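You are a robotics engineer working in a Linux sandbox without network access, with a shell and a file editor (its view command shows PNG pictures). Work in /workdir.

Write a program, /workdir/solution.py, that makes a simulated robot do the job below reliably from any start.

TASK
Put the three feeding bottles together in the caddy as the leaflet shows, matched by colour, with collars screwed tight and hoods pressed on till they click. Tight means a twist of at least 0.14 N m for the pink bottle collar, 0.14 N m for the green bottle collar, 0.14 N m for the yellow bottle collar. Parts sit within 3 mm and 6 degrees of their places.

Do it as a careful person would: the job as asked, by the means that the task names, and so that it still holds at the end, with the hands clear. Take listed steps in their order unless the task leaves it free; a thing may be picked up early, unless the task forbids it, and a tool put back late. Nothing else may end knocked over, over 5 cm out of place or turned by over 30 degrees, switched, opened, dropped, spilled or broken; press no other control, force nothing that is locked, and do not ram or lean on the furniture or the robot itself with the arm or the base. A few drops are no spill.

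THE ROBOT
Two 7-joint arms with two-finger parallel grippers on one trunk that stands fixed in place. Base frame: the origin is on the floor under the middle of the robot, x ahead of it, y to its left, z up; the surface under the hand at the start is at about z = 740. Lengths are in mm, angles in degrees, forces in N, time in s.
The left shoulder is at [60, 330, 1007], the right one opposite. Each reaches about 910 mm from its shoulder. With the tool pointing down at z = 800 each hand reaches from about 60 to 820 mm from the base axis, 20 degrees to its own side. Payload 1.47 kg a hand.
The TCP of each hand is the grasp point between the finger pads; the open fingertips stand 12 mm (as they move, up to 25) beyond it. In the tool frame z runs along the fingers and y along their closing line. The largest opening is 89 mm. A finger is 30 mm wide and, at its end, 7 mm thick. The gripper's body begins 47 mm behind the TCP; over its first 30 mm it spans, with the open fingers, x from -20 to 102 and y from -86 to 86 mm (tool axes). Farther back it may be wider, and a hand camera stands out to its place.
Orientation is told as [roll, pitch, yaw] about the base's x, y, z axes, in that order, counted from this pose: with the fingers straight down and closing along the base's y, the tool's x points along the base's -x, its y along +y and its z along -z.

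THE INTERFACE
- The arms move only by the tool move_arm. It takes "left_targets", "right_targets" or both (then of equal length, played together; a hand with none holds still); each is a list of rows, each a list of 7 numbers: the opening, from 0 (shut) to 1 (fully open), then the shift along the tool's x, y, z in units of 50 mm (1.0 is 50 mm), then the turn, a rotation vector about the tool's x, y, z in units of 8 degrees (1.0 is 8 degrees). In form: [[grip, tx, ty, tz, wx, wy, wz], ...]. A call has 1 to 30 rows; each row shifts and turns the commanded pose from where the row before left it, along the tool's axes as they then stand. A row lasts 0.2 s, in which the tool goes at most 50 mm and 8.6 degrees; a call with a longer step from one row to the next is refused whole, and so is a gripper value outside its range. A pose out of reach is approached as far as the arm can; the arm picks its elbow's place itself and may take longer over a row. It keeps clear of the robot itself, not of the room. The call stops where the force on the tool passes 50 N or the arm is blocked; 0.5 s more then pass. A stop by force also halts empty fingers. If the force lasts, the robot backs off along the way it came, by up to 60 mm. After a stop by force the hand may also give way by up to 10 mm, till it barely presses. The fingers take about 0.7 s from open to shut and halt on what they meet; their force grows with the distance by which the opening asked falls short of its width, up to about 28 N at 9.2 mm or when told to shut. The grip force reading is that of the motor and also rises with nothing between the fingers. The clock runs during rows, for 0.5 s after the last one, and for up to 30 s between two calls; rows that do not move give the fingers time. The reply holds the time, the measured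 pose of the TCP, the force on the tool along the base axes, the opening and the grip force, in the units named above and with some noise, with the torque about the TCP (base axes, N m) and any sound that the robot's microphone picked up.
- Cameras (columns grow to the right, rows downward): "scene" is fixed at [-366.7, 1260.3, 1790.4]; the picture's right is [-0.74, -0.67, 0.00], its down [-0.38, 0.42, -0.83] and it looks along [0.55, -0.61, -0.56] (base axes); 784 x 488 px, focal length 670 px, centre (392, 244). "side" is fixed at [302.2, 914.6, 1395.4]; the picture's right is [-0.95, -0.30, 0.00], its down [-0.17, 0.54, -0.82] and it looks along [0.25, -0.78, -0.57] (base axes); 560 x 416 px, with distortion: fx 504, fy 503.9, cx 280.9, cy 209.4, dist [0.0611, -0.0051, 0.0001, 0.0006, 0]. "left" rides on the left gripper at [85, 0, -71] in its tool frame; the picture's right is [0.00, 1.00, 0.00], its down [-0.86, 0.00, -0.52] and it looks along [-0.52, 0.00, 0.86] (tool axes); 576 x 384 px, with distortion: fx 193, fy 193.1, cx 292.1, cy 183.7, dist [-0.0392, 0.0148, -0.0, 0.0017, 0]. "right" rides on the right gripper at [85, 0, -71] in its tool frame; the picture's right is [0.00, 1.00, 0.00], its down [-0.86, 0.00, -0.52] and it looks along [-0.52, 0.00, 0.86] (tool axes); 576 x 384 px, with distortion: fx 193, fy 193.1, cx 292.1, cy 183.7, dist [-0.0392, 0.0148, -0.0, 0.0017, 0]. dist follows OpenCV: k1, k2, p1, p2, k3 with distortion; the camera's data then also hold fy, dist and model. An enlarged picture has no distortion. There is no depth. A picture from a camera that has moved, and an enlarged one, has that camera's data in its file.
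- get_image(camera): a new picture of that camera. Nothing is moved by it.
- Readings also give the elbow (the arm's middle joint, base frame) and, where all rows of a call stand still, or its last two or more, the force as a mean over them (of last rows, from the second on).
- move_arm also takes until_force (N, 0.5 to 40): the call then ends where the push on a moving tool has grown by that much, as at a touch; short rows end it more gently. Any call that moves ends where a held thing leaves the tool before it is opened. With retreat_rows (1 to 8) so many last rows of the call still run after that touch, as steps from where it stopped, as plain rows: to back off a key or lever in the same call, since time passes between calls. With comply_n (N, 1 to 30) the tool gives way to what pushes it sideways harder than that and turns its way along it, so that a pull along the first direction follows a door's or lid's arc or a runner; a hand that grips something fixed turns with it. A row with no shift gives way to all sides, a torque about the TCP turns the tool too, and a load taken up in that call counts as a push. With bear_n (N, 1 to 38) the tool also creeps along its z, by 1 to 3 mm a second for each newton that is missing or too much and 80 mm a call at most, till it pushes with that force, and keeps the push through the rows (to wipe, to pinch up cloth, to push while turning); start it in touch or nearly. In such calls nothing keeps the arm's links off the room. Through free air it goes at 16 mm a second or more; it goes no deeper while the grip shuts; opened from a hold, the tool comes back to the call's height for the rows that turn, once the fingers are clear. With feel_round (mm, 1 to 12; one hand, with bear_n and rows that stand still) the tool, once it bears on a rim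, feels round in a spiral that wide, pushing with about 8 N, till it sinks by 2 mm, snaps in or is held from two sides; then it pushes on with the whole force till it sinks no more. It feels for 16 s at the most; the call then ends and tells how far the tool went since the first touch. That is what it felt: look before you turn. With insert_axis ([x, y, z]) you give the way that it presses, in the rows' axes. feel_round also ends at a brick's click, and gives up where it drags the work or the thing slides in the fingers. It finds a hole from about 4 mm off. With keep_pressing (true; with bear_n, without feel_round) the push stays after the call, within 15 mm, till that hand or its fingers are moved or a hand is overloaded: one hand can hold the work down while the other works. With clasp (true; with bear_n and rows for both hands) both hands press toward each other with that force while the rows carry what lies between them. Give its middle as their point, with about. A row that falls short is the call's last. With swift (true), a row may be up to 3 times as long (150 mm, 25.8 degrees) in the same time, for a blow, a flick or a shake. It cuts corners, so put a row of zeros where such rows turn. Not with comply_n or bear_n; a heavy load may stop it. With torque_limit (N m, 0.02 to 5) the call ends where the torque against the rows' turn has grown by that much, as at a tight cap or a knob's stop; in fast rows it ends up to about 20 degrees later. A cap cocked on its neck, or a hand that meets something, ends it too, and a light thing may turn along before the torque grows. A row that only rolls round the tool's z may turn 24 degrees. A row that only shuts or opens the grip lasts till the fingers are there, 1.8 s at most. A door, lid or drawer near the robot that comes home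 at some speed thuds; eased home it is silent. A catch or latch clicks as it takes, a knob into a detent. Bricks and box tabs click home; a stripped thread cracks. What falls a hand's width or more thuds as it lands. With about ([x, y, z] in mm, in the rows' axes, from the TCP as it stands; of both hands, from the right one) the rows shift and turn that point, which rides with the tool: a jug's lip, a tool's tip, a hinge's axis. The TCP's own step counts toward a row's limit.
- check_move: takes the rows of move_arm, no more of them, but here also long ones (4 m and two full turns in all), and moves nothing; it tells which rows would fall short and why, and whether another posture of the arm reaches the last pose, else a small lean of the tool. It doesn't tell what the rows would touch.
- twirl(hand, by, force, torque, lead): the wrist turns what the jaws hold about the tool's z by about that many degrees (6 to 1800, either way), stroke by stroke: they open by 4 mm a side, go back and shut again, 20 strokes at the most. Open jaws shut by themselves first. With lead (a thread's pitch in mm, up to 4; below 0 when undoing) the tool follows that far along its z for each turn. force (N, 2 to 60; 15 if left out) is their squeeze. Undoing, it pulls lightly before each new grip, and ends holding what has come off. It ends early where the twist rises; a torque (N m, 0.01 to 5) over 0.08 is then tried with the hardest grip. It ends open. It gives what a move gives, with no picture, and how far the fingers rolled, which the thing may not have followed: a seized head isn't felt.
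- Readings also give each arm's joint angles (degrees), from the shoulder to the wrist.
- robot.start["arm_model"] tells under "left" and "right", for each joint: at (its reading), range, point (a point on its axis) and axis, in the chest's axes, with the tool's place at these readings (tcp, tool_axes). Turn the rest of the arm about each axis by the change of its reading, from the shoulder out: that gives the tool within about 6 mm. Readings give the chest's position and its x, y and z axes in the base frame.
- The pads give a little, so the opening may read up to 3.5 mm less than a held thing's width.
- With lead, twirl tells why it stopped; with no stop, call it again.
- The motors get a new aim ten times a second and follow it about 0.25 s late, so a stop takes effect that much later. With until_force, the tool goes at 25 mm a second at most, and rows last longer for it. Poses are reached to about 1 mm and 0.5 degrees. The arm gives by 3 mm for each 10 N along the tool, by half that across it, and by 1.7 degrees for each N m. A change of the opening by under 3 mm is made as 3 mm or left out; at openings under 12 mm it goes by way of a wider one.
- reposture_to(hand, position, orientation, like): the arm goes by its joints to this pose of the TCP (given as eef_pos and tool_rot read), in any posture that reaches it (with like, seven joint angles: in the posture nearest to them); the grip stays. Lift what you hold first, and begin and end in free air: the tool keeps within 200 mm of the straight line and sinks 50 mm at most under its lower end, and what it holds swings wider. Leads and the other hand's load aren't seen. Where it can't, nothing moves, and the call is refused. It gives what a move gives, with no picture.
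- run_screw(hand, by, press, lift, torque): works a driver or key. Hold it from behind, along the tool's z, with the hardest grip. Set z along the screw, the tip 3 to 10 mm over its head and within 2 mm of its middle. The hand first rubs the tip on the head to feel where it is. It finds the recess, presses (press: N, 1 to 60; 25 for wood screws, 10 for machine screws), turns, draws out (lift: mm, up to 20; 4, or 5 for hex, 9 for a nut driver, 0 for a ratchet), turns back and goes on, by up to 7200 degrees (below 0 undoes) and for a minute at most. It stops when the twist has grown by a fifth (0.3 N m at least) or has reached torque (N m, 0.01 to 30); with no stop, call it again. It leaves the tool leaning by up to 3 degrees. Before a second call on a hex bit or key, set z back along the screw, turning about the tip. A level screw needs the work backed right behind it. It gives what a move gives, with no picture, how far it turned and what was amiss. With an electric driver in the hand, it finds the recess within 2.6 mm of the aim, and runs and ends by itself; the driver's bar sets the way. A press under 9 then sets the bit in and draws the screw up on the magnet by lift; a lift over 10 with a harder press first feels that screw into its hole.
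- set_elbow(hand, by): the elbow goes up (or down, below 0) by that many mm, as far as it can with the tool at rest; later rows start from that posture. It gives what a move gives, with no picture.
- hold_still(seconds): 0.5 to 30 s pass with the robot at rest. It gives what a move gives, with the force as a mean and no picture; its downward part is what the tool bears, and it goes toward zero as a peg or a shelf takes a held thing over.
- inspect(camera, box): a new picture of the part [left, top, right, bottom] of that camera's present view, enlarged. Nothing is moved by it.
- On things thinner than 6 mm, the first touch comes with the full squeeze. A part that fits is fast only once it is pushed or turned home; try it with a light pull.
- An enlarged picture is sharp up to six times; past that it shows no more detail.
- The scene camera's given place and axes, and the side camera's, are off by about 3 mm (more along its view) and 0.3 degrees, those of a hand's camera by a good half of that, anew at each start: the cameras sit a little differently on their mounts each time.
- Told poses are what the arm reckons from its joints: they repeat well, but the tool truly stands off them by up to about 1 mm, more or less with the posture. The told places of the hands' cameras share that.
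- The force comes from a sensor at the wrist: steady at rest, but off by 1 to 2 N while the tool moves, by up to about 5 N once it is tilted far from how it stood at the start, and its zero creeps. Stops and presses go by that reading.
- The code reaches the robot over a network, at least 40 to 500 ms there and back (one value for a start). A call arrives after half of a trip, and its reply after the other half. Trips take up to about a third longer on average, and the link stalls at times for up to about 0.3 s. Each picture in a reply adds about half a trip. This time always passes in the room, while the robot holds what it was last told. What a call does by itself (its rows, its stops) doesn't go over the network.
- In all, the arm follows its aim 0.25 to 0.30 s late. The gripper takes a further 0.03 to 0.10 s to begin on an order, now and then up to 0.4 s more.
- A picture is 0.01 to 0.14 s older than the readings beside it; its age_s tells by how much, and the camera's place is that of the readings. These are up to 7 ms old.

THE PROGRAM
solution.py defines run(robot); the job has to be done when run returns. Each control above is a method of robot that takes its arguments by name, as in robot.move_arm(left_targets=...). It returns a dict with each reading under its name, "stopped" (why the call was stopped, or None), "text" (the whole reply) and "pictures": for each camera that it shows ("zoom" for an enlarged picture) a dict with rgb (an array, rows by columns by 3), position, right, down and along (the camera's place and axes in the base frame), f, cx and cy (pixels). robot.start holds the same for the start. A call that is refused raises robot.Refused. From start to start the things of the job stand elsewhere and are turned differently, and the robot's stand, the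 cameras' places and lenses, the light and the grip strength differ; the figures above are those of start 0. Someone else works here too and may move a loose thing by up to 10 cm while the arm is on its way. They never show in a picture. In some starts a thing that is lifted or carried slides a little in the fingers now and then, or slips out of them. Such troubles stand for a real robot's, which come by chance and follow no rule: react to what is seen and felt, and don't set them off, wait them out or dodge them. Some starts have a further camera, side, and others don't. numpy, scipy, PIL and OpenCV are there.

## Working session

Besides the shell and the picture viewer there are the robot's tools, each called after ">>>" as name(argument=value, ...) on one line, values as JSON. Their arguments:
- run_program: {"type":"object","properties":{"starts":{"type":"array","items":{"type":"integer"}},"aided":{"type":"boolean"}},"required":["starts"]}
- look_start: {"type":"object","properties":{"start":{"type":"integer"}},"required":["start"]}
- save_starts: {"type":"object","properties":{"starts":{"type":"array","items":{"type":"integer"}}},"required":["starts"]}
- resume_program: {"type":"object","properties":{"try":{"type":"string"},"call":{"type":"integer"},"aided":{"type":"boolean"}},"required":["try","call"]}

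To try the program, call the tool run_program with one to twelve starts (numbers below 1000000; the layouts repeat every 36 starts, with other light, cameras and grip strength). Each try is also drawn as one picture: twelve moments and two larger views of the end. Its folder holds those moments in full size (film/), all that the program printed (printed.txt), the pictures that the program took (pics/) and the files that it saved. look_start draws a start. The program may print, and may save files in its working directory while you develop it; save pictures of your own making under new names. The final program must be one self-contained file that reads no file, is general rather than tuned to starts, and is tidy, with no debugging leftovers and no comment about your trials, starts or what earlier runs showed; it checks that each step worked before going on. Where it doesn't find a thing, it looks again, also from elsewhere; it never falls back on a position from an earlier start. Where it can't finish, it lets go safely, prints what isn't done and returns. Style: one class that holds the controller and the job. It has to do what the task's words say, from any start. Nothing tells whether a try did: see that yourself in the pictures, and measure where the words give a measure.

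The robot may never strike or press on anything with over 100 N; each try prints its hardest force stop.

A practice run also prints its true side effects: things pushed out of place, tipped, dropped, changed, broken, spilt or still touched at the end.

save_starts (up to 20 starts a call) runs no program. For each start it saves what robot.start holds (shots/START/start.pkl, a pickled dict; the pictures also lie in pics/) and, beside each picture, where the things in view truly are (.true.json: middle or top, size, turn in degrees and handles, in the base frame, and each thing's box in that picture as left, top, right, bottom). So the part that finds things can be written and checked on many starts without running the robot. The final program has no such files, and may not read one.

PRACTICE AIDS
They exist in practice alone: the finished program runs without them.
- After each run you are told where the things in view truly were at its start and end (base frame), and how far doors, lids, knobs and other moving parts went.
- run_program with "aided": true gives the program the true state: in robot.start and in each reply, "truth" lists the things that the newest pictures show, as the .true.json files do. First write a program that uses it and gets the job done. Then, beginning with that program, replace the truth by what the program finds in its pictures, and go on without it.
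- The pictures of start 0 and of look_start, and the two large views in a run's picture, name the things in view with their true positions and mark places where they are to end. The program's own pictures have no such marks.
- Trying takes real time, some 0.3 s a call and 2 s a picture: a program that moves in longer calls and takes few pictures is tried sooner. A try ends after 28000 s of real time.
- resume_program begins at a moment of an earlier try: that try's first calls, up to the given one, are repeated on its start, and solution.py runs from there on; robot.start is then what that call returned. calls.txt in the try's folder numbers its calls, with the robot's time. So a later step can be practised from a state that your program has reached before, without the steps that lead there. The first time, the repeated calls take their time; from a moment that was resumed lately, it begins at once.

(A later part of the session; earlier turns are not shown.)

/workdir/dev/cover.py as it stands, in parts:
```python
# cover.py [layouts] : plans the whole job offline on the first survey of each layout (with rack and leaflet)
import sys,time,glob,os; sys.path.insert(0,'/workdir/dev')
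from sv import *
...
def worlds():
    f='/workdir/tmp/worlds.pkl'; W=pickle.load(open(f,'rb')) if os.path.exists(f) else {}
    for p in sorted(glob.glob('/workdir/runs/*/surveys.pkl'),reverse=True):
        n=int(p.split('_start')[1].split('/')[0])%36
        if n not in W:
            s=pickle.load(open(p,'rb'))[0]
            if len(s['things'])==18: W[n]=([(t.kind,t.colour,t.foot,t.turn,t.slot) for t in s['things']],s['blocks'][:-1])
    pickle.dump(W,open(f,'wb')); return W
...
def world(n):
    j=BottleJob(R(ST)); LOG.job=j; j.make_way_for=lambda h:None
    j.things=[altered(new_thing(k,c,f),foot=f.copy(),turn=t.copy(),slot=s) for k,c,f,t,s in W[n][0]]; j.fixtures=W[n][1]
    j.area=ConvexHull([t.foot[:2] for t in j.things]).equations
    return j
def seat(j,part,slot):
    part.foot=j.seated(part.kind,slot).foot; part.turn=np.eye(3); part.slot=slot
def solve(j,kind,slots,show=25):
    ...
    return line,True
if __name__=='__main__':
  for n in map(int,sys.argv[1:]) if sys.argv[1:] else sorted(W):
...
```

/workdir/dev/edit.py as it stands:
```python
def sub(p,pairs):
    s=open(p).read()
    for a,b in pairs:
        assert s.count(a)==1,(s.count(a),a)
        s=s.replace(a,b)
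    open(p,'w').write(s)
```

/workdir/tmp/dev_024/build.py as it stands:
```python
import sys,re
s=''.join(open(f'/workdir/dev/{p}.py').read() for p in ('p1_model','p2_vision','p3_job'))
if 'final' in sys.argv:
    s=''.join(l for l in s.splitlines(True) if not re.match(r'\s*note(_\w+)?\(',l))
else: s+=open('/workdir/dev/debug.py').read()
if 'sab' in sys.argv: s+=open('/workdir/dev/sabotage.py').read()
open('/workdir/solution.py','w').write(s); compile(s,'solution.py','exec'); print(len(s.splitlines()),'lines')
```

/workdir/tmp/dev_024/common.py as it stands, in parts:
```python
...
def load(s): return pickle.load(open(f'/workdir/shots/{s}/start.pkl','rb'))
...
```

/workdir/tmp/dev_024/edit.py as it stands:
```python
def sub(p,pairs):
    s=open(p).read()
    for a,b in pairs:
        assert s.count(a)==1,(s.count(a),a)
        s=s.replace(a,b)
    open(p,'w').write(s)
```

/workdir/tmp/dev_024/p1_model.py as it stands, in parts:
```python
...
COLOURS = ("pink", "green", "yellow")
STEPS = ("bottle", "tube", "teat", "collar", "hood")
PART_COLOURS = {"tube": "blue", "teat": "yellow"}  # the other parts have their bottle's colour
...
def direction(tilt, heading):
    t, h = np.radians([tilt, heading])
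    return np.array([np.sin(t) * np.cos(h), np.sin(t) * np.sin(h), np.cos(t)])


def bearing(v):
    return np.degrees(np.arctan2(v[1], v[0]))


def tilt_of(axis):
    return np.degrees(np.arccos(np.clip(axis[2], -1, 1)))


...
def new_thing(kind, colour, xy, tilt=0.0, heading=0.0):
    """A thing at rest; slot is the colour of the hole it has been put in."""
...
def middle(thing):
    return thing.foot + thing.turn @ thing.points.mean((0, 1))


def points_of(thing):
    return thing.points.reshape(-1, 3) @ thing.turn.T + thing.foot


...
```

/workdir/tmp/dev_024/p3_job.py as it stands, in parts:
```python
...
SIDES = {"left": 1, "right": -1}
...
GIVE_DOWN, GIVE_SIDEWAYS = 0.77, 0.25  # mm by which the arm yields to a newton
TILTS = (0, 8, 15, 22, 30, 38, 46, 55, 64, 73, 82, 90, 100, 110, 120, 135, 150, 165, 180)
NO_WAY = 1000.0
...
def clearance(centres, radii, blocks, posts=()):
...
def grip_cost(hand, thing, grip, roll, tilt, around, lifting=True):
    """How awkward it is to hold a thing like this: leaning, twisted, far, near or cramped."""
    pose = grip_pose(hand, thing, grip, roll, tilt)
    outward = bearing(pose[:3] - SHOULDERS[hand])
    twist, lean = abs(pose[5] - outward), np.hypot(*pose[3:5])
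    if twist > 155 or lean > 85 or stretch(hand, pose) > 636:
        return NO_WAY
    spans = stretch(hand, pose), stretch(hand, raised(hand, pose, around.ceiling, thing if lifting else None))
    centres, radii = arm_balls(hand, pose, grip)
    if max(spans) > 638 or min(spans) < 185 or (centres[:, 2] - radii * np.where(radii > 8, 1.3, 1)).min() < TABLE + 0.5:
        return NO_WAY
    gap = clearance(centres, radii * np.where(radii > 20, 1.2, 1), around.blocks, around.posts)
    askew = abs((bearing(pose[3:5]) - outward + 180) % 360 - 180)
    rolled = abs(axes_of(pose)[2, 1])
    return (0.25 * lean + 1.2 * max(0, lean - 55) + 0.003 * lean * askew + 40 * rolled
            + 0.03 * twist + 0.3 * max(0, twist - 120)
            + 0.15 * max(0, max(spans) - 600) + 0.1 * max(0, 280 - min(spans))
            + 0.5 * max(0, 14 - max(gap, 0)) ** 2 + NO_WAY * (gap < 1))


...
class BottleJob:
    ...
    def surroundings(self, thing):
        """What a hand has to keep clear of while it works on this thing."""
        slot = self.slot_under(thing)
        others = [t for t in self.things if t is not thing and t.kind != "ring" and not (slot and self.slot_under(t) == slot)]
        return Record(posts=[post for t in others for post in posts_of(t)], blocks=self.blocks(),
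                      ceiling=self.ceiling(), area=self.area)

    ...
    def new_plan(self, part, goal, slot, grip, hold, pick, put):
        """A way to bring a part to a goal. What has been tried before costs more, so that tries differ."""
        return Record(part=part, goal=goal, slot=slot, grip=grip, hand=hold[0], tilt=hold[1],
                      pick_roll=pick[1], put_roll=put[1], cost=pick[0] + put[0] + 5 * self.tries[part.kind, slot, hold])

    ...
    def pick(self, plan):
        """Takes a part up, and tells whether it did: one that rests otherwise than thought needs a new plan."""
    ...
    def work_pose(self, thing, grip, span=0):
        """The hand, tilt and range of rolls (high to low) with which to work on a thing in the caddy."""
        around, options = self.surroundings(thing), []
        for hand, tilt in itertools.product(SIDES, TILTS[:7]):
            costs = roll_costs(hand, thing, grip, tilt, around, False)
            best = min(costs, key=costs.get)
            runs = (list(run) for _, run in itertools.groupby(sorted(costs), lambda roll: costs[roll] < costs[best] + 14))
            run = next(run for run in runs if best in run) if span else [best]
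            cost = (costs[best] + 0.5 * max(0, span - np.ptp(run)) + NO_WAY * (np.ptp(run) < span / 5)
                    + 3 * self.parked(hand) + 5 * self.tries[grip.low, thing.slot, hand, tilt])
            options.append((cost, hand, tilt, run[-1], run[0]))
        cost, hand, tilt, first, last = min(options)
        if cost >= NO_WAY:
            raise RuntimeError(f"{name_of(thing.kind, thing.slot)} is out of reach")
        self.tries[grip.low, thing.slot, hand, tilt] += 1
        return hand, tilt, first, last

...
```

```bash
cd /workdir && python - <<'EOF'
import sys; sys.path.insert(0,'dev')
from edit import sub
sub('dev/cover.py',[("""            s=pickle.load(open(p,'rb'))[0]
            if len(s['things'])==18:""","""            s=(pickle.load(open(p,'rb')) or [dict(things=[])])[0]
            if len(s['things'])==18:""")])
EOF
python dev/cover.py 99; (python dev/cover.py $(seq 0 2 35) > tmp/cv1.txt 2>&1 &) ; python dev/cover.py $(seq 1 2 35) > tmp/cv2.txt 2>&1; sleep 20; sort -n tmp/cv1.txt tmp/cv2.txt
```

```text
2 (2): bottle:l46/37 (screw l38,120)  10
3 (2): TABLE(tube r90/64>73) tube:r55/26  16
5 (2):  11
6 (2):  13
7 (2):  14
8 (2):  11
9 (2): tube:r15/28  13
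10 (2):  13
12 (2):  14
13 (2):  15
14 (2):  16
15 (2):  14
16 (2):  14
17 (2):  14
19 (2): teat:r30/41 (screw r38,120)  10
20 (2):  13
21 (2): bottle:l46/46  15
22 (2): tube:l55/28  24
23 (2):  16
24 (2):  17
25 (2):  15
26 (2):  16
27 (2): bottle:l38/27 tube:r46/25 hood:l38/32  10
28 (2): bottle:l46/31 FAIL(teat)  6
29 (2):  14
30 (2):  13
31 (2): tube:l55/29  17
32 (2):  16
33 (2):  14
34 (2):  19
```

```bash
cd /workdir && python - <<'EOF'
import sys; sys.path.insert(0,'dev')
from edit import sub
sub('dev/p3_job.py',[
("TILTS = (0, 8, 15, 22, 30, 38, 46, 55, 64, 73, 82, 90, 100, 110, 120, 135, 150, 165, 180)",
 "TILTS = (0, 8, 15, 22, 26, 30, 34, 38, 42, 46, 50, 55, 64, 73, 82, 90, 100, 110, 120, 135, 150, 165, 180)"),
("for hand, tilt in itertools.product(SIDES, TILTS[:7]):","for hand, tilt in itertools.product(SIDES, TILTS[:10]):"),
("""    gap = clearance(centres, radii * np.where(radii > 20, 1.2, 1), around.blocks, around.posts)
""","""    if clearance(centres, radii, around.blocks, around.posts) < 1:
        return NO_WAY
    gap = clearance(centres, radii * np.where(radii > 20, 1.2, 1), around.blocks, around.posts)
"""),
("            + 0.5 * max(0, 14 - max(gap, 0)) ** 2 + NO_WAY * (gap < 1))","            + 0.5 * max(0, 14 - gap) ** 2)"),
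("cost=pick[0] + put[0] + 5 * self.tries[part.kind, slot, hold])","cost=pick[0] + put[0] + 5 * self.tries[part.kind, slot, hold] ** 3)"),
])
EOF
python dev/build.py; python dev/cover.py 28 19
cat > dev/cover2.py <<'EOF'
# cover2.py move|drop seed0 seed1 : a part moved or dropped at random; can the planner cope?
import sys; sys.path.insert(0,'/workdir/dev')
from cover import *
def case(mode,seed):
    rng=np.random.default_rng(seed); n=rng.choice(sorted(W)); j=world(n); kind=STEPS[rng.integers(5)]
    for k in STEPS[:STEPS.index(kind)]:
        for c in COLOURS: seat(j,next(t for t in j.things if t.kind==k and not t.slot and t.colour==PART_COLOURS.get(k,c)),c)
    slots=list(rng.permutation(COLOURS)); slots=[str(s) for s in slots]
    for _ in range(rng.integers(3)):
        c=slots.pop(); P=[t for t in j.things if t.kind==kind and not t.slot and t.colour==PART_COLOURS.get(kind,c)]
        seat(j,P[rng.integers(len(P))],c)
    P=[t for t in j.things if t.kind==kind and not t.slot]; part=P[rng.integers(len(P))]; around=j.surroundings(part)
    for _ in range(200):
        d=direction(90,rng.uniform(0,360))*rng.uniform(15,100 if mode=='move' else 90)
        tilt=0 if mode=='move' and kind!='tube' else rng.choice({'bottle':[90],'tube':[73,73,128] if mode=='drop' else [0,73],'teat':[109],'collar':[90,180,0],'hood':[90,119,180,0]}[kind])
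        new=new_thing(kind,part.colour,(0,0),tilt,rng.uniform(0,360)); new.foot[:2]+=(middle(part)+d-middle(new))[:2]
        if clearance(points_of(new),0,around.blocks,around.posts)>(8 if mode=='move' else 0.5): break
    else: return None
    part.foot,part.turn=new.foot,new.turn
    return j,n,part,slots
if __name__=='__main__':
    mode=sys.argv[1]; bad=tot=0
    for seed in range(int(sys.argv[2]),int(sys.argv[3])):
        c=case(mode,seed)
        if not c: continue
        j,n,part,slots=c; around=j.surroundings(part); info=f'{seed} L{n} {part.kind} {middle(part)[:2].round()} t{tilt_of(part.turn[:,2]):.0f} h{bearing(part.turn[:,2]):.0f} gap {clearance(points_of(part),0,around.blocks,around.posts):.0f}:'
        l,ok=solve(j,part.kind,slots,100); tot+=1; bad+=not ok
        if not ok or l.count('TABLE')>2 or any(int(x)>170 for x in __import__('re').findall(r'/(\d+)',l)): print(info,l,flush=True)
    print(mode,bad,'of',tot)
EOF
(timeout 500 python dev/cover2.py move 0 120 > tmp/cv1.txt 2>&1 &) ; timeout 500 python dev/cover2.py drop 0 60 > tmp/cv2.txt 2>&1; cat tmp/cv1.txt tmp/cv2.txt
```

```text
1573 lines
28 (2): teat:r34/74  18
19 (2): teat:r26/25 (screw r38,120)  17
49 L3 tube [668.  55.] t73 h-81 gap 4: TABLE(tube r90/64>73) FAIL(tube) 
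53 L27 bottle [860. 190.] t90 h-120 gap 36: PUSH(l40/70) 
59 L28 teat [823.  17.] t109 h2 gap 28: TABLE(teat r38R/267>109) TABLE(teat l100/123>42) 
drop 2 of 60
```

```bash
cd /workdir && sleep 120; cat tmp/cv1.txt; pgrep -f cover2
```

```text
move 0 of 120
```

```bash
cd /workdir && cp solution.py tmp/solution_025.py; (nohup python dev/cover2.py drop 60 260 > tmp/cv3.txt 2>&1 &)
```

```text
(no output)
```

>>> run_program(starts=[144,145,148,155,162,179,172,147,166,175,146,171], aided=false)

```text
start 144: the program ran to its end; ended at 1151 s after 650 calls; force stops 0; side effects: none; picture: runs/025_start144/film.png
truly, at the start (base frame, mm): bottle caddy middle [692.0, 168.0, 755.0], turned -177.0 degrees; pink feeding bottle middle [673.0, 520.0, 800.0], turned 25.0 degrees; vent tube middle [612.0, -38.0, 773.0], turned 176.0 degrees; teat middle [502.0, 256.0, 761.0], turned 155.0 degrees; green feeding bottle middle [678.0, 313.0, 800.0], turned -85.0 degrees; vent tube middle [726.0, 86.0, 773.0], turned 180.0 degrees; teat middle [502.0, 180.0, 761.0], turned 146.0 degrees; yellow feeding bottle middle [769.0, 401.0, 800.0], turned -167.0 degrees; vent tube middle [744.0, -132.0, 773.0], turned -16.0 degrees; teat middle [446.0, 52.0, 761.0], turned -29.0 degrees; pink bottle collar middle [470.0, -128.0, 750.0], turned 126.0 degrees; pink bottle hood middle [689.0, 402.0, 765.0], turned -165.0 degrees; green bottle collar middle [602.0, -136.0, 750.0], turned 17.0 degrees; green bottle hood middle [516.0, 354.0, 765.0], turned -83.0 degrees; yellow bottle collar middle [540.0, 52.0, 750.0], turned -108.0 degrees; yellow bottle hood middle [508.0, 444.0, 765.0], turned -26.0 degrees
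truly, at the end (base frame, mm): bottle caddy middle [697.0, 165.0, 755.0], turned -178.0 degrees; pink feeding bottle middle [793.0, 170.0, 806.0], turned -38.0 degrees; vent tube middle [697.0, 165.0, 850.0], turned 174.0 degrees; teat middle [603.0, 162.0, 890.0], turned 119.0 degrees; green feeding bottle middle [697.0, 165.0, 806.0], turned -121.0 degrees; vent tube middle [603.0, 162.0, 850.0], turned 177.0 degrees; teat middle [792.0, 171.0, 890.0], turned 152.0 degrees; yellow feeding bottle middle [603.0, 161.0, 806.0], turned 154.0 degrees; vent tube middle [792.0, 171.0, 850.0], turned 8.0 degrees; teat middle [698.0, 164.0, 890.0], turned -16.0 degrees; pink bottle collar middle [793.0, 170.0, 865.0], turned 125.0 degrees; pink bottle hood middle [793.0, 170.0, 893.0], turned 176.0 degrees; green bottle collar middle [697.0, 165.0, 865.0], turned 20.0 degrees; green bottle hood middle [697.0, 165.0, 893.0], turned -99.0 degrees; yellow bottle collar middle [603.0, 161.0, 865.0], turned -81.0 degrees; yellow bottle hood middle [603.0, 161.0, 893.0], turned -59.0 degrees
Setback: a part has slipped out of the fingers
Setback: a teat is not where it was
All three bottles are put together.

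start 145: the program ran to its end; ended at 894 s after 378 calls; force stops 0; side effects: none; picture: runs/025_start145/film.png
truly, at the start (base frame, mm): bottle caddy middle [579.0, 44.0, 755.0], turned 96.0 degrees; pink feeding bottle middle [709.0, 356.0, 800.0], turned -8.0 degrees; vent tube middle [456.0, 64.0, 773.0], turned 44.0 degrees; teat middle [730.0, -385.0, 761.0], turned 73.0 degrees; green feeding bottle middle [713.0, 168.0, 800.0], turned -112.0 degrees; vent tube middle [776.0, -126.0, 773.0], turned 58.0 degrees; teat middle [757.0, 14.0, 761.0], turned 115.0 degrees; yellow feeding bottle middle [742.0, 271.0, 800.0], turned -150.0 degrees; vent tube middle [691.0, 89.0, 773.0], turned -163.0 degrees; teat middle [565.0, -197.0, 761.0], turned -82.0 degrees; pink bottle collar middle [501.0, -209.0, 750.0], turned -177.0 degrees; pink bottle hood middle [565.0, 414.0, 765.0], turned 121.0 degrees; green bottle collar middle [503.0, -396.0, 750.0], turned -41.0 degrees; green bottle hood middle [602.0, 288.0, 765.0], turned -70.0 degrees; yellow bottle collar middle [426.0, -82.0, 750.0], turned 45.0 degrees; yellow bottle hood middle [437.0, 264.0, 765.0], turned 82.0 degrees
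truly, at the end (base frame, mm): bottle caddy middle [579.0, 44.0, 755.0], turned 96.0 degrees; pink feeding bottle middle [588.0, -50.0, 806.0], turned -31.0 degrees; vent tube middle [456.0, 64.0, 773.0], turned 44.0 degrees; teat middle [730.0, -385.0, 761.0], turned 73.0 degrees; green feeding bottle middle [578.0, 45.0, 806.0], turned -136.0 degrees; vent tube middle [776.0, -126.0, 773.0], turned 58.0 degrees; teat middle [757.0, 14.0, 761.0], turned 115.0 degrees; yellow feeding bottle middle [1007.0, 378.0, 767.0], turned -153.0 degrees; vent tube middle [716.0, 79.0, 753.0], turned -158.0 degrees; teat middle [565.0, -197.0, 761.0], turned -82.0 degrees; pink bottle collar middle [501.0, -209.0, 750.0], turned -177.0 degrees; pink bottle hood middle [565.0, 414.0, 765.0], turned 121.0 degrees; green bottle collar middle [503.0, -396.0, 750.0], turned -41.0 degrees; green bottle hood middle [602.0, 288.0, 765.0], turned -70.0 degrees; yellow bottle collar middle [426.0, -82.0, 750.0], turned 45.0 degrees; yellow bottle hood middle [437.0, 264.0, 765.0], turned 82.0 degrees
Setback: a part has slipped out of the fingers
Setback: no bottle is in sight and within reach
Setback: no bottle is in sight and within reach
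Setback: no bottle is in sight and within reach
Setback: no bottle is in sight and within reach
Setback: no bottle is in sight and within reach
Setback: no bottle is in sight and within reach
Setback: no bottle is in sight and within reach
Setback: no bottle is in sight and within reach
Setback: no bottle is in sight and within reach
Setback: no bottle is in sight and within reach
Setback: no bottle is in sight and within reach
Setback: no bottle is in sight and within reach
Setback: no bottle is in sight and within reach
Setback: no bottle is in sight and within reach
Not done: the yellow bottle, the tube of the pink bottle, the tube of the green bottle, the tube of the yellow bottle, the teat of the pink bottle, the teat of the green bottle, the teat of the yellow bottle, the collar of the pink bottle, the collar of the green bottle, the collar of the yellow bottle, the hood of the pink bottle, the hood of the green bottle, the hood of the yellow bottle

start 148: the program ran to its end; ended at 1036 s after 589 calls; force stops 0; side effects: none; picture: runs/025_start148/film.png
truly, at the start (base frame, mm): bottle caddy middle [580.0, 100.0, 755.0], turned -90.0 degrees; pink feeding bottle middle [800.0, 417.0, 800.0], turned 129.0 degrees; vent tube middle [486.0, 14.0, 773.0], turned 149.0 degrees; teat middle [440.0, 141.0, 761.0], turned -77.0 degrees; green feeding bottle middle [762.0, 171.0, 800.0], turned -141.0 degrees; vent tube middle [551.0, -126.0, 773.0], turned 179.0 degrees; teat middle [794.0, -4.0, 761.0], turned -51.0 degrees; yellow feeding bottle middle [799.0, 300.0, 800.0], turned 94.0 degrees; vent tube middle [612.0, -267.0, 773.0], turned -85.0 degrees; teat middle [673.0, 130.0, 761.0], turned 60.0 degrees; pink bottle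 collar middle [462.0, -224.0, 750.0], turned 162.0 degrees; pink bottle hood middle [624.0, 506.0, 765.0], turned -176.0 degrees; green bottle collar middle [477.0, -309.0, 750.0], turned -143.0 degrees; green bottle hood middle [576.0, 330.0, 765.0], turned 75.0 degrees; yellow bottle collar middle [458.0, -73.0, 750.0], turned -175.0 degrees; yellow bottle hood middle [575.0, 420.0, 765.0], turned -127.0 degrees
truly, at the end (base frame, mm): bottle caddy middle [583.0, 99.0, 755.0], turned -90.0 degrees; pink feeding bottle middle [584.0, 194.0, 806.0], turned 93.0 degrees; vent tube middle [584.0, 194.0, 850.0], turned 171.0 degrees; teat middle [582.0, 99.0, 890.0], turned -100.0 degrees; green feeding bottle middle [583.0, 99.0, 806.0], turned -169.0 degrees; vent tube middle [582.0, 98.0, 850.0], turned -179.0 degrees; teat middle [584.0, 193.0, 890.0], turned -37.0 degrees; yellow feeding bottle middle [582.0, 4.0, 806.0], turned 34.0 degrees; vent tube middle [583.0, 5.0, 850.0], turned -81.0 degrees; teat middle [583.0, 5.0, 890.0], turned 27.0 degrees; pink bottle collar middle [584.0, 194.0, 865.0], turned -173.0 degrees; pink bottle hood middle [584.0, 194.0, 893.0], turned 153.0 degrees; green bottle collar middle [583.0, 99.0, 865.0], turned -122.0 degrees; green bottle hood middle [583.0, 99.0, 893.0], turned 51.0 degrees; yellow bottle collar middle [582.0, 4.0, 865.0], turned -177.0 degrees; yellow bottle hood middle [582.0, 4.0, 893.0], turned -168.0 degrees
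Setback: a teat is not where it was
All three bottles are put together.

start 155: the program ran to its end; ended at 1119 s after 608 calls; force stops 0; side effects: none; picture: runs/025_start155/film.png
truly, at the start (base frame, mm): bottle caddy middle [649.0, 166.0, 755.0], turned 103.0 degrees; pink feeding bottle middle [932.0, 310.0, 800.0], turned 69.0 degrees; vent tube middle [474.0, 3.0, 773.0], turned 162.0 degrees; teat middle [467.0, 191.0, 761.0], turned 128.0 degrees; green feeding bottle middle [810.0, 227.0, 800.0], turned -25.0 degrees; vent tube middle [596.0, -388.0, 773.0], turned -131.0 degrees; teat middle [566.0, -177.0, 761.0], turned -176.0 degrees; yellow feeding bottle middle [778.0, 389.0, 800.0], turned 111.0 degrees; vent tube middle [765.0, 53.0, 773.0], turned -47.0 degrees; teat middle [558.0, -10.0, 761.0], turned 177.0 degrees; pink bottle collar middle [644.0, -83.0, 750.0], turned -92.0 degrees; pink bottle hood middle [808.0, 478.0, 765.0], turned -96.0 degrees; green bottle collar middle [657.0, -183.0, 750.0], turned -52.0 degrees; green bottle hood middle [628.0, 352.0, 765.0], turned -86.0 degrees; yellow bottle collar middle [475.0, -68.0, 750.0], turned -93.0 degrees; yellow bottle hood middle [536.0, 365.0, 765.0], turned 40.0 degrees
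truly, at the end (base frame, mm): bottle caddy middle [654.0, 164.0, 755.0], turned 103.0 degrees; pink feeding bottle middle [676.0, 71.0, 806.0], turned 74.0 degrees; vent tube middle [654.0, 166.0, 850.0], turned 164.0 degrees; teat middle [654.0, 166.0, 890.0], turned 116.0 degrees; green feeding bottle middle [654.0, 165.0, 806.0], turned -81.0 degrees; vent tube middle [676.0, 71.0, 850.0], turned -109.0 degrees; teat middle [676.0, 71.0, 890.0], turned -172.0 degrees; yellow feeding bottle middle [633.0, 257.0, 806.0], turned 83.0 degrees; vent tube middle [633.0, 256.0, 850.0], turned -48.0 degrees; teat middle [633.0, 256.0, 890.0], turned -172.0 degrees; pink bottle collar middle [676.0, 71.0, 865.0], turned -96.0 degrees; pink bottle hood middle [676.0, 71.0, 893.0], turned -129.0 degrees; green bottle collar middle [654.0, 165.0, 865.0], turned -44.0 degrees; green bottle hood middle [654.0, 165.0, 893.0], turned -179.0 degrees; yellow bottle collar middle [633.0, 257.0, 865.0], turned -72.0 degrees; yellow bottle hood middle [633.0, 257.0, 893.0], turned 29.0 degrees
Setback: a teat is not where it was
All three bottles are put together.

start 162: the program ran to its end; ended at 931 s after 584 calls; force stops 0; side effects: none; picture: runs/025_start162/film.png
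truly, at the start (base frame, mm): bottle caddy middle [518.0, -107.0, 755.0], turned 21.0 degrees; pink feeding bottle middle [642.0, 291.0, 800.0], turned 65.0 degrees; vent tube middle [476.0, -335.0, 773.0], turned -24.0 degrees; teat middle [384.0, 41.0, 761.0], turned 160.0 degrees; green feeding bottle middle [569.0, 78.0, 800.0], turned -177.0 degrees; vent tube middle [669.0, -301.0, 773.0], turned 156.0 degrees; teat middle [555.0, -388.0, 761.0], turned -102.0 degrees; yellow feeding bottle middle [659.0, 186.0, 800.0], turned 155.0 degrees; vent tube middle [529.0, -262.0, 773.0], turned 1.0 degrees; teat middle [319.0, -141.0, 761.0], turned 24.0 degrees; pink bottle collar middle [313.0, -315.0, 750.0], turned -44.0 degrees; pink bottle hood middle [536.0, 268.0, 765.0], turned -111.0 degrees; green bottle collar middle [413.0, -429.0, 750.0], turned -104.0 degrees; green bottle hood middle [468.0, 126.0, 765.0], turned -82.0 degrees; yellow bottle collar middle [418.0, -249.0, 750.0], turned -37.0 degrees; yellow bottle hood middle [351.0, 191.0, 765.0], turned 19.0 degrees
truly, at the end (base frame, mm): bottle caddy middle [522.0, -107.0, 755.0], turned 21.0 degrees; pink feeding bottle middle [433.0, -141.0, 806.0], turned 34.0 degrees; vent tube middle [433.0, -141.0, 850.0], turned -13.0 degrees; teat middle [610.0, -73.0, 890.0], turned 125.0 degrees; green feeding bottle middle [521.0, -107.0, 806.0], turned 157.0 degrees; vent tube middle [610.0, -73.0, 850.0], turned 165.0 degrees; teat middle [433.0, -141.0, 890.0], turned -110.0 degrees; yellow feeding bottle middle [610.0, -73.0, 806.0], turned 132.0 degrees; vent tube middle [521.0, -107.0, 850.0], turned 6.0 degrees; teat middle [522.0, -107.0, 890.0], turned 26.0 degrees; pink bottle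 collar middle [433.0, -141.0, 865.0], turned -40.0 degrees; pink bottle hood middle [433.0, -141.0, 893.0], turned -156.0 degrees; green bottle collar middle [521.0, -107.0, 865.0], turned -71.0 degrees; green bottle hood middle [521.0, -107.0, 893.0], turned -98.0 degrees; yellow bottle collar middle [610.0, -73.0, 865.0], turned 21.0 degrees; yellow bottle hood middle [610.0, -73.0, 893.0], turned -16.0 degrees
Setback: a teat is not where it was
All three bottles are put together.

start 179: the program ran to its end; ended at 1047 s after 578 calls; force stops 0; side effects: none; picture: runs/025_start179/film.png
truly, at the start (base frame, mm): bottle caddy middle [500.0, 231.0, 755.0], turned 5.0 degrees; pink feeding bottle middle [746.0, 503.0, 800.0], turned -81.0 degrees; vent tube middle [411.0, -46.0, 773.0], turned -173.0 degrees; teat middle [629.0, 92.0, 761.0], turned 172.0 degrees; green feeding bottle middle [712.0, 288.0, 800.0], turned 158.0 degrees; vent tube middle [745.0, 97.0, 773.0], turned 82.0 degrees; teat middle [596.0, -182.0, 761.0], turned -177.0 degrees; yellow feeding bottle middle [604.0, 352.0, 800.0], turned -77.0 degrees; vent tube middle [735.0, -148.0, 773.0], turned 63.0 degrees; teat middle [528.0, 97.0, 761.0], turned 163.0 degrees; pink bottle collar middle [493.0, -94.0, 750.0], turned 131.0 degrees; pink bottle hood middle [564.0, 494.0, 765.0], turned -77.0 degrees; green bottle collar middle [381.0, -206.0, 750.0], turned -36.0 degrees; green bottle hood middle [501.0, 404.0, 765.0], turned 174.0 degrees; yellow bottle collar middle [442.0, 24.0, 750.0], turned 171.0 degrees; yellow bottle hood middle [377.0, 392.0, 765.0], turned -138.0 degrees
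truly, at the end (base frame, mm): bottle caddy middle [504.0, 230.0, 755.0], turned 5.0 degrees; pink feeding bottle middle [410.0, 222.0, 806.0], turned -128.0 degrees; vent tube middle [599.0, 239.0, 850.0], turned 55.0 degrees; teat middle [505.0, 230.0, 890.0], turned -164.0 degrees; green feeding bottle middle [505.0, 230.0, 806.0], turned 103.0 degrees; vent tube middle [505.0, 231.0, 850.0], turned 74.0 degrees; teat middle [410.0, 221.0, 890.0], turned -165.0 degrees; yellow feeding bottle middle [600.0, 239.0, 806.0], turned -104.0 degrees; vent tube middle [410.0, 222.0, 850.0], turned 87.0 degrees; teat middle [599.0, 239.0, 890.0], turned 165.0 degrees; pink bottle collar middle [410.0, 222.0, 865.0], turned 145.0 degrees; pink bottle hood middle [410.0, 222.0, 893.0], turned -115.0 degrees; green bottle collar middle [505.0, 230.0, 865.0], turned -7.0 degrees; green bottle hood middle [505.0, 230.0, 893.0], turned 152.0 degrees; yellow bottle collar middle [600.0, 239.0, 865.0], turned -175.0 degrees; yellow bottle hood middle [600.0, 239.0, 893.0], turned -158.0 degrees
Setback: a tube is not where it was
All three bottles are put together.

start 172: the program ran to its end; ended at 989 s after 608 calls; force stops 0; side effects: none; picture: runs/025_start172/film.png
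truly, at the start (base frame, mm): bottle caddy middle [659.0, 88.0, 755.0], turned 86.0 degrees; pink feeding bottle middle [816.0, 408.0, 800.0], turned 116.0 degrees; vent tube middle [744.0, 279.0, 773.0], turned -35.0 degrees; teat middle [526.0, 134.0, 761.0], turned -164.0 degrees; green feeding bottle middle [789.0, 68.0, 800.0], turned -28.0 degrees; vent tube middle [490.0, 61.0, 773.0], turned 70.0 degrees; teat middle [813.0, -7.0, 761.0], turned -109.0 degrees; yellow feeding bottle middle [766.0, 192.0, 800.0], turned -9.0 degrees; vent tube middle [465.0, -74.0, 773.0], turned 12.0 degrees; teat middle [740.0, -281.0, 761.0], turned 129.0 degrees; pink bottle collar middle [659.0, -128.0, 750.0], turned 127.0 degrees; pink bottle hood middle [663.0, 430.0, 765.0], turned -65.0 degrees; green bottle collar middle [483.0, -218.0, 750.0], turned 8.0 degrees; green bottle hood middle [595.0, 285.0, 765.0], turned -77.0 degrees; yellow bottle collar middle [562.0, -93.0, 750.0], turned -93.0 degrees; yellow bottle hood middle [567.0, 372.0, 765.0], turned 135.0 degrees
truly, at the end (base frame, mm): bottle caddy middle [662.0, 87.0, 755.0], turned 86.0 degrees; pink feeding bottle middle [656.0, -9.0, 806.0], turned 67.0 degrees; vent tube middle [657.0, -9.0, 850.0], turned -76.0 degrees; teat middle [668.0, 181.0, 890.0], turned -160.0 degrees; green feeding bottle middle [662.0, 87.0, 806.0], turned -109.0 degrees; vent tube middle [668.0, 181.0, 850.0], turned 63.0 degrees; teat middle [662.0, 87.0, 890.0], turned -111.0 degrees; yellow feeding bottle middle [669.0, 181.0, 806.0], turned -25.0 degrees; vent tube middle [662.0, 87.0, 850.0], turned 15.0 degrees; teat middle [656.0, -9.0, 890.0], turned 129.0 degrees; pink bottle collar middle [656.0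, -9.0, 865.0], turned 108.0 degrees; pink bottle hood middle [656.0, -9.0, 893.0], turned -104.0 degrees; green bottle collar middle [662.0, 87.0, 865.0], turned 21.0 degrees; green bottle hood middle [662.0, 87.0, 893.0], turned -92.0 degrees; yellow bottle collar middle [669.0, 181.0, 865.0], turned -98.0 degrees; yellow bottle hood middle [669.0, 181.0, 893.0], turned 118.0 degrees
Setback: a teat is not where it was
All three bottles are put together.

start 147: the program ran to its end; ended at 926 s after 566 calls; force stops 0; side effects: none; picture: runs/025_start147/film.png
truly, at the start (base frame, mm): bottle caddy middle [601.0, 10.0, 755.0], turned -95.0 degrees; pink feeding bottle middle [721.0, 370.0, 800.0], turned -79.0 degrees; vent tube middle [457.0, 19.0, 773.0], turned 103.0 degrees; teat middle [519.0, -383.0, 761.0], turned -110.0 degrees; green feeding bottle middle [795.0, 123.0, 800.0], turned -43.0 degrees; vent tube middle [757.0, -180.0, 753.0], turned -92.0 degrees; teat middle [599.0, -427.0, 761.0], turned -172.0 degrees; yellow feeding bottle middle [703.0, 217.0, 800.0], turned 95.0 degrees; vent tube middle [714.0, 101.0, 773.0], turned 114.0 degrees; teat middle [785.0, -306.0, 761.0], turned -156.0 degrees; pink bottle collar middle [467.0, -264.0, 750.0], turned -76.0 degrees; pink bottle hood middle [637.0, 326.0, 765.0], turned -5.0 degrees; green bottle collar middle [581.0, -302.0, 750.0], turned -67.0 degrees; green bottle hood middle [562.0, 206.0, 765.0], turned 141.0 degrees; yellow bottle collar middle [459.0, -123.0, 750.0], turned 21.0 degrees; yellow bottle hood middle [450.0, 180.0, 765.0], turned 112.0 degrees
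truly, at the end (base frame, mm): bottle caddy middle [603.0, 10.0, 755.0], turned -95.0 degrees; pink feeding bottle middle [612.0, 104.0, 806.0], turned -122.0 degrees; vent tube middle [611.0, 104.0, 850.0], turned 101.0 degrees; teat middle [596.0, -86.0, 890.0], turned -99.0 degrees; green feeding bottle middle [603.0, 10.0, 806.0], turned -117.0 degrees; vent tube middle [596.0, -86.0, 850.0], turned -65.0 degrees; teat middle [604.0, 10.0, 890.0], turned -146.0 degrees; yellow feeding bottle middle [595.0, -85.0, 806.0], turned 54.0 degrees; vent tube middle [603.0, 10.0, 850.0], turned 87.0 degrees; teat middle [611.0, 104.0, 890.0], turned -137.0 degrees; pink bottle collar middle [612.0, 104.0, 865.0], turned -65.0 degrees; pink bottle hood middle [612.0, 104.0, 893.0], turned -26.0 degrees; green bottle collar middle [603.0, 10.0, 865.0], turned -121.0 degrees; green bottle hood middle [603.0, 10.0, 893.0], turned 50.0 degrees; yellow bottle collar middle [595.0, -85.0, 865.0], turned -25.0 degrees; yellow bottle hood middle [595.0, -85.0, 893.0], turned 83.0 degrees
All three bottles are put together.

start 166: the program ran to its end; ended at 1514 s after 757 calls; force stops 0; side effects: none; picture: runs/025_start166/film.png
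truly, at the start (base frame, mm): bottle caddy middle [420.0, 74.0, 755.0], turned -4.0 degrees; pink feeding bottle middle [544.0, 437.0, 800.0], turned -162.0 degrees; vent tube middle [417.0, 173.0, 773.0], turned -53.0 degrees; teat middle [474.0, -71.0, 761.0], turned 139.0 degrees; green feeding bottle middle [589.0, 195.0, 800.0], turned 101.0 degrees; vent tube middle [495.0, -146.0, 753.0], turned 106.0 degrees; teat middle [632.0, -78.0, 761.0], turned -113.0 degrees; yellow feeding bottle middle [569.0, 299.0, 800.0], turned 123.0 degrees; vent tube middle [445.0, -347.0, 773.0], turned 104.0 degrees; teat middle [624.0, 77.0, 761.0], turned 103.0 degrees; pink bottle collar middle [416.0, -276.0, 750.0], turned 0.0 degrees; pink bottle hood middle [408.0, 426.0, 765.0], turned -175.0 degrees; green bottle collar middle [290.0, -381.0, 750.0], turned 164.0 degrees; green bottle hood middle [458.0, 330.0, 765.0], turned -117.0 degrees; yellow bottle collar middle [390.0, -176.0, 750.0], turned -23.0 degrees; yellow bottle hood middle [338.0, 273.0, 765.0], turned -157.0 degrees
truly, at the end (base frame, mm): bottle caddy middle [423.0, 72.0, 755.0], turned -4.0 degrees; pink feeding bottle middle [329.0, 79.0, 806.0], turned 127.0 degrees; vent tube middle [423.0, 72.0, 850.0], turned -126.0 degrees; teat middle [518.0, 66.0, 890.0], turned 147.0 degrees; green feeding bottle middle [423.0, 72.0, 806.0], turned 61.0 degrees; vent tube middle [518.0, 65.0, 850.0], turned -89.0 degrees; teat middle [329.0, 79.0, 890.0], turned -95.0 degrees; yellow feeding bottle middle [518.0, 66.0, 806.0], turned 81.0 degrees; teat middle [423.0, 72.0, 890.0], turned 2.0 degrees; pink bottle collar middle [329.0, 79.0, 865.0], turned 89.0 degrees; pink bottle hood middle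 [329.0, 79.0, 893.0], turned 125.0 degrees; green bottle collar middle [423.0, 72.0, 865.0], turned 152.0 degrees; green bottle hood middle [423.0, 72.0, 893.0], turned -152.0 degrees; yellow bottle collar middle [518.0, 66.0, 865.0], turned -11.0 degrees; yellow bottle hood middle [518.0, 66.0, 893.0], turned 179.0 degrees
Setback: a tube is not where it was
Setback: a part has slipped out of the fingers
Setback: a part has slipped out of the fingers
All three bottles are put together.

start 175: the program ran to its end; ended at 971 s after 621 calls; force stops 0; side effects: none; picture: runs/025_start175/film.png
truly, at the start (base frame, mm): bottle caddy middle [595.0, 106.0, 755.0], turned -86.0 degrees; pink feeding bottle middle [814.0, 449.0, 800.0], turned 78.0 degrees; vent tube middle [714.0, 13.0, 753.0], turned 7.0 degrees; teat middle [586.0, -346.0, 761.0], turned -110.0 degrees; green feeding bottle middle [736.0, 205.0, 800.0], turned 165.0 degrees; vent tube middle [727.0, -173.0, 780.0], turned 52.0 degrees; teat middle [444.0, -299.0, 761.0], turned 93.0 degrees; yellow feeding bottle middle [696.0, 362.0, 800.0], turned -164.0 degrees; vent tube middle [700.0, 61.0, 773.0], turned -84.0 degrees; teat middle [626.0, -115.0, 761.0], turned -154.0 degrees; pink bottle collar middle [524.0, -157.0, 750.0], turned -41.0 degrees; pink bottle hood middle [657.0, 454.0, 765.0], turned -143.0 degrees; green bottle collar middle [434.0, -225.0, 750.0], turned -69.0 degrees; green bottle hood middle [593.0, 328.0, 765.0], turned -132.0 degrees; yellow bottle collar middle [449.0, -37.0, 750.0], turned -134.0 degrees; yellow bottle hood middle [460.0, 302.0, 765.0], turned 82.0 degrees
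truly, at the end (base frame, mm): bottle caddy middle [598.0, 105.0, 755.0], turned -86.0 degrees; pink feeding bottle middle [592.0, 200.0, 806.0], turned 50.0 degrees; vent tube middle [605.0, 9.0, 850.0], turned -125.0 degrees; teat middle [598.0, 104.0, 890.0], turned -91.0 degrees; green feeding bottle middle [597.0, 104.0, 806.0], turned 135.0 degrees; vent tube middle [598.0, 104.0, 850.0], turned 64.0 degrees; teat middle [605.0, 10.0, 890.0], turned 99.0 degrees; yellow feeding bottle middle [604.0, 9.0, 806.0], turned 146.0 degrees; vent tube middle [592.0, 199.0, 850.0], turned -82.0 degrees; teat middle [592.0, 199.0, 890.0], turned -141.0 degrees; pink bottle collar middle [592.0, 200.0, 865.0], turned -13.0 degrees; pink bottle hood middle [592.0, 200.0, 893.0], turned -169.0 degrees; green bottle collar middle [597.0, 104.0, 865.0], turned -54.0 degrees; green bottle hood middle [597.0, 104.0, 893.0], turned 178.0 degrees; yellow bottle collar middle [604.0, 9.0, 865.0], turned -144.0 degrees; yellow bottle hood middle [604.0, 9.0, 893.0], turned 55.0 degrees
Setback: a teat is not where it was
All three bottles are put together.

start 146: the program ran to its end; ended at 1188 s after 642 calls; force stops 0; side effects: none; picture: runs/025_start146/film.png
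truly, at the start (base frame, mm): bottle caddy middle [675.0, 61.0, 755.0], turned 12.0 degrees; pink feeding bottle middle [816.0, 405.0, 800.0], turned -129.0 degrees; vent tube middle [837.0, -100.0, 773.0], turned -11.0 degrees; teat middle [612.0, 201.0, 761.0], turned -155.0 degrees; green feeding bottle middle [773.0, 197.0, 800.0], turned 50.0 degrees; vent tube middle [483.0, -61.0, 773.0], turned -83.0 degrees; teat middle [658.0, -267.0, 761.0], turned -95.0 degrees; yellow feeding bottle middle [852.0, 288.0, 800.0], turned -167.0 degrees; vent tube middle [643.0, -62.0, 773.0], turned 11.0 degrees; teat middle [729.0, -278.0, 761.0], turned 41.0 degrees; pink bottle collar middle [474.0, -174.0, 750.0], turned 97.0 degrees; pink bottle hood middle [659.0, 408.0, 765.0], turned -115.0 degrees; green bottle collar middle [490.0, -276.0, 750.0], turned -45.0 degrees; green bottle hood middle [659.0, 321.0, 765.0], turned -21.0 degrees; yellow bottle collar middle [600.0, -137.0, 750.0], turned 179.0 degrees; yellow bottle hood middle [474.0, 323.0, 765.0], turned 96.0 degrees
truly, at the end (base frame, mm): bottle caddy middle [679.0, 62.0, 755.0], turned 11.0 degrees; pink feeding bottle middle [587.0, 43.0, 806.0], turned -177.0 degrees; vent tube middle [772.0, 80.0, 850.0], turned -24.0 degrees; teat middle [772.0, 80.0, 890.0], turned 173.0 degrees; green feeding bottle middle [680.0, 62.0, 806.0], turned 25.0 degrees; vent tube middle [681.0, 62.0, 850.0], turned -73.0 degrees; teat middle [587.0, 43.0, 890.0], turned -56.0 degrees; yellow feeding bottle middle [772.0, 81.0, 806.0], turned 96.0 degrees; vent tube middle [587.0, 43.0, 850.0], turned 1.0 degrees; teat middle [681.0, 62.0, 890.0], turned 58.0 degrees; pink bottle collar middle [587.0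, 43.0, 865.0], turned 97.0 degrees; pink bottle hood middle [587.0, 43.0, 893.0], turned -166.0 degrees; green bottle collar middle [680.0, 62.0, 865.0], turned -31.0 degrees; green bottle hood middle [680.0, 62.0, 893.0], turned -43.0 degrees; yellow bottle collar middle [772.0, 81.0, 865.0], turned -178.0 degrees; yellow bottle hood middle [772.0, 81.0, 893.0], turned 79.0 degrees
Setback: a teat is not where it was
All three bottles are put together.

start 171: the program ran to its end; ended at 1079 s after 526 calls; force stops 0; side effects: none; picture: runs/025_start171/film.png
truly, at the start (base frame, mm): bottle caddy middle [684.0, -11.0, 755.0], turned -91.0 degrees; pink feeding bottle middle [599.0, 438.0, 800.0], turned -13.0 degrees; vent tube middle [801.0, -67.0, 773.0], turned 30.0 degrees; teat middle [559.0, -461.0, 761.0], turned 175.0 degrees; green feeding bottle middle [775.0, 110.0, 800.0], turned 13.0 degrees; vent tube middle [893.0, -190.0, 773.0], turned 107.0 degrees; teat middle [554.0, -175.0, 761.0], turned -103.0 degrees; yellow feeding bottle middle [839.0, 199.0, 800.0], turned -96.0 degrees; vent tube middle [630.0, -262.0, 773.0], turned 23.0 degrees; teat middle [721.0, -401.0, 761.0], turned -68.0 degrees; pink bottle collar middle [528.0, -278.0, 750.0], turned -141.0 degrees; pink bottle hood middle [683.0, 283.0, 765.0], turned -116.0 degrees; green bottle collar middle [519.0, -392.0, 750.0], turned -70.0 degrees; green bottle hood middle [666.0, 170.0, 765.0], turned -100.0 degrees; yellow bottle collar middle [517.0, -73.0, 750.0], turned -9.0 degrees; yellow bottle hood middle [527.0, 277.0, 765.0], turned -54.0 degrees
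truly, at the end (base frame, mm): bottle caddy middle [684.0, -11.0, 755.0], turned -91.0 degrees; pink feeding bottle middle [684.0, 84.0, 806.0], turned -45.0 degrees; vent tube middle [684.0, -11.0, 850.0], turned 41.0 degrees; teat middle [681.0, -105.0, 890.0], turned -148.0 degrees; green feeding bottle middle [683.0, -11.0, 806.0], turned 31.0 degrees; vent tube middle [686.0, 84.0, 850.0], turned 135.0 degrees; teat middle [628.0, -98.0, 751.0], turned 10.0 degrees; yellow feeding bottle middle [683.0, -105.0, 806.0], turned -77.0 degrees; vent tube middle [682.0, -105.0, 850.0], turned 36.0 degrees; teat middle [685.0, -11.0, 890.0], turned -37.0 degrees; pink bottle collar middle [528.0, -278.0, 750.0], turned -141.0 degrees; pink bottle hood middle [683.0, 283.0, 765.0], turned -116.0 degrees; green bottle collar middle [519.0, -392.0, 750.0], turned -70.0 degrees; green bottle hood middle [666.0, 170.0, 765.0], turned -100.0 degrees; yellow bottle collar middle [517.0, -73.0, 750.0], turned -9.0 degrees; yellow bottle hood middle [527.0, 277.0, 765.0], turned -54.0 degrees
Setback: a part has slipped out of the fingers
Setback: no teat is in sight and within reach
Setback: no teat is in sight and within reach
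Setback: no teat is in sight and within reach
Setback: no teat is in sight and within reach
Setback: no teat is in sight and within reach
Setback: no teat is in sight and within reach
Setback: no teat is in sight and within reach
Setback: no teat is in sight and within reach
Setback: no teat is in sight and within reach
Setback: no teat is in sight and within reach
Setback: no teat is in sight and within reach
Setback: no teat is in sight and within reach
Setback: no teat is in sight and within reach
Setback: no teat is in sight and within reach
Setback: no teat is in sight and within reach
Not done: the teat of the pink bottle, the collar of the pink bottle, the collar of the green bottle, the collar of the yellow bottle, the hood of the pink bottle, the hood of the green bottle, the hood of the yellow bottle
```

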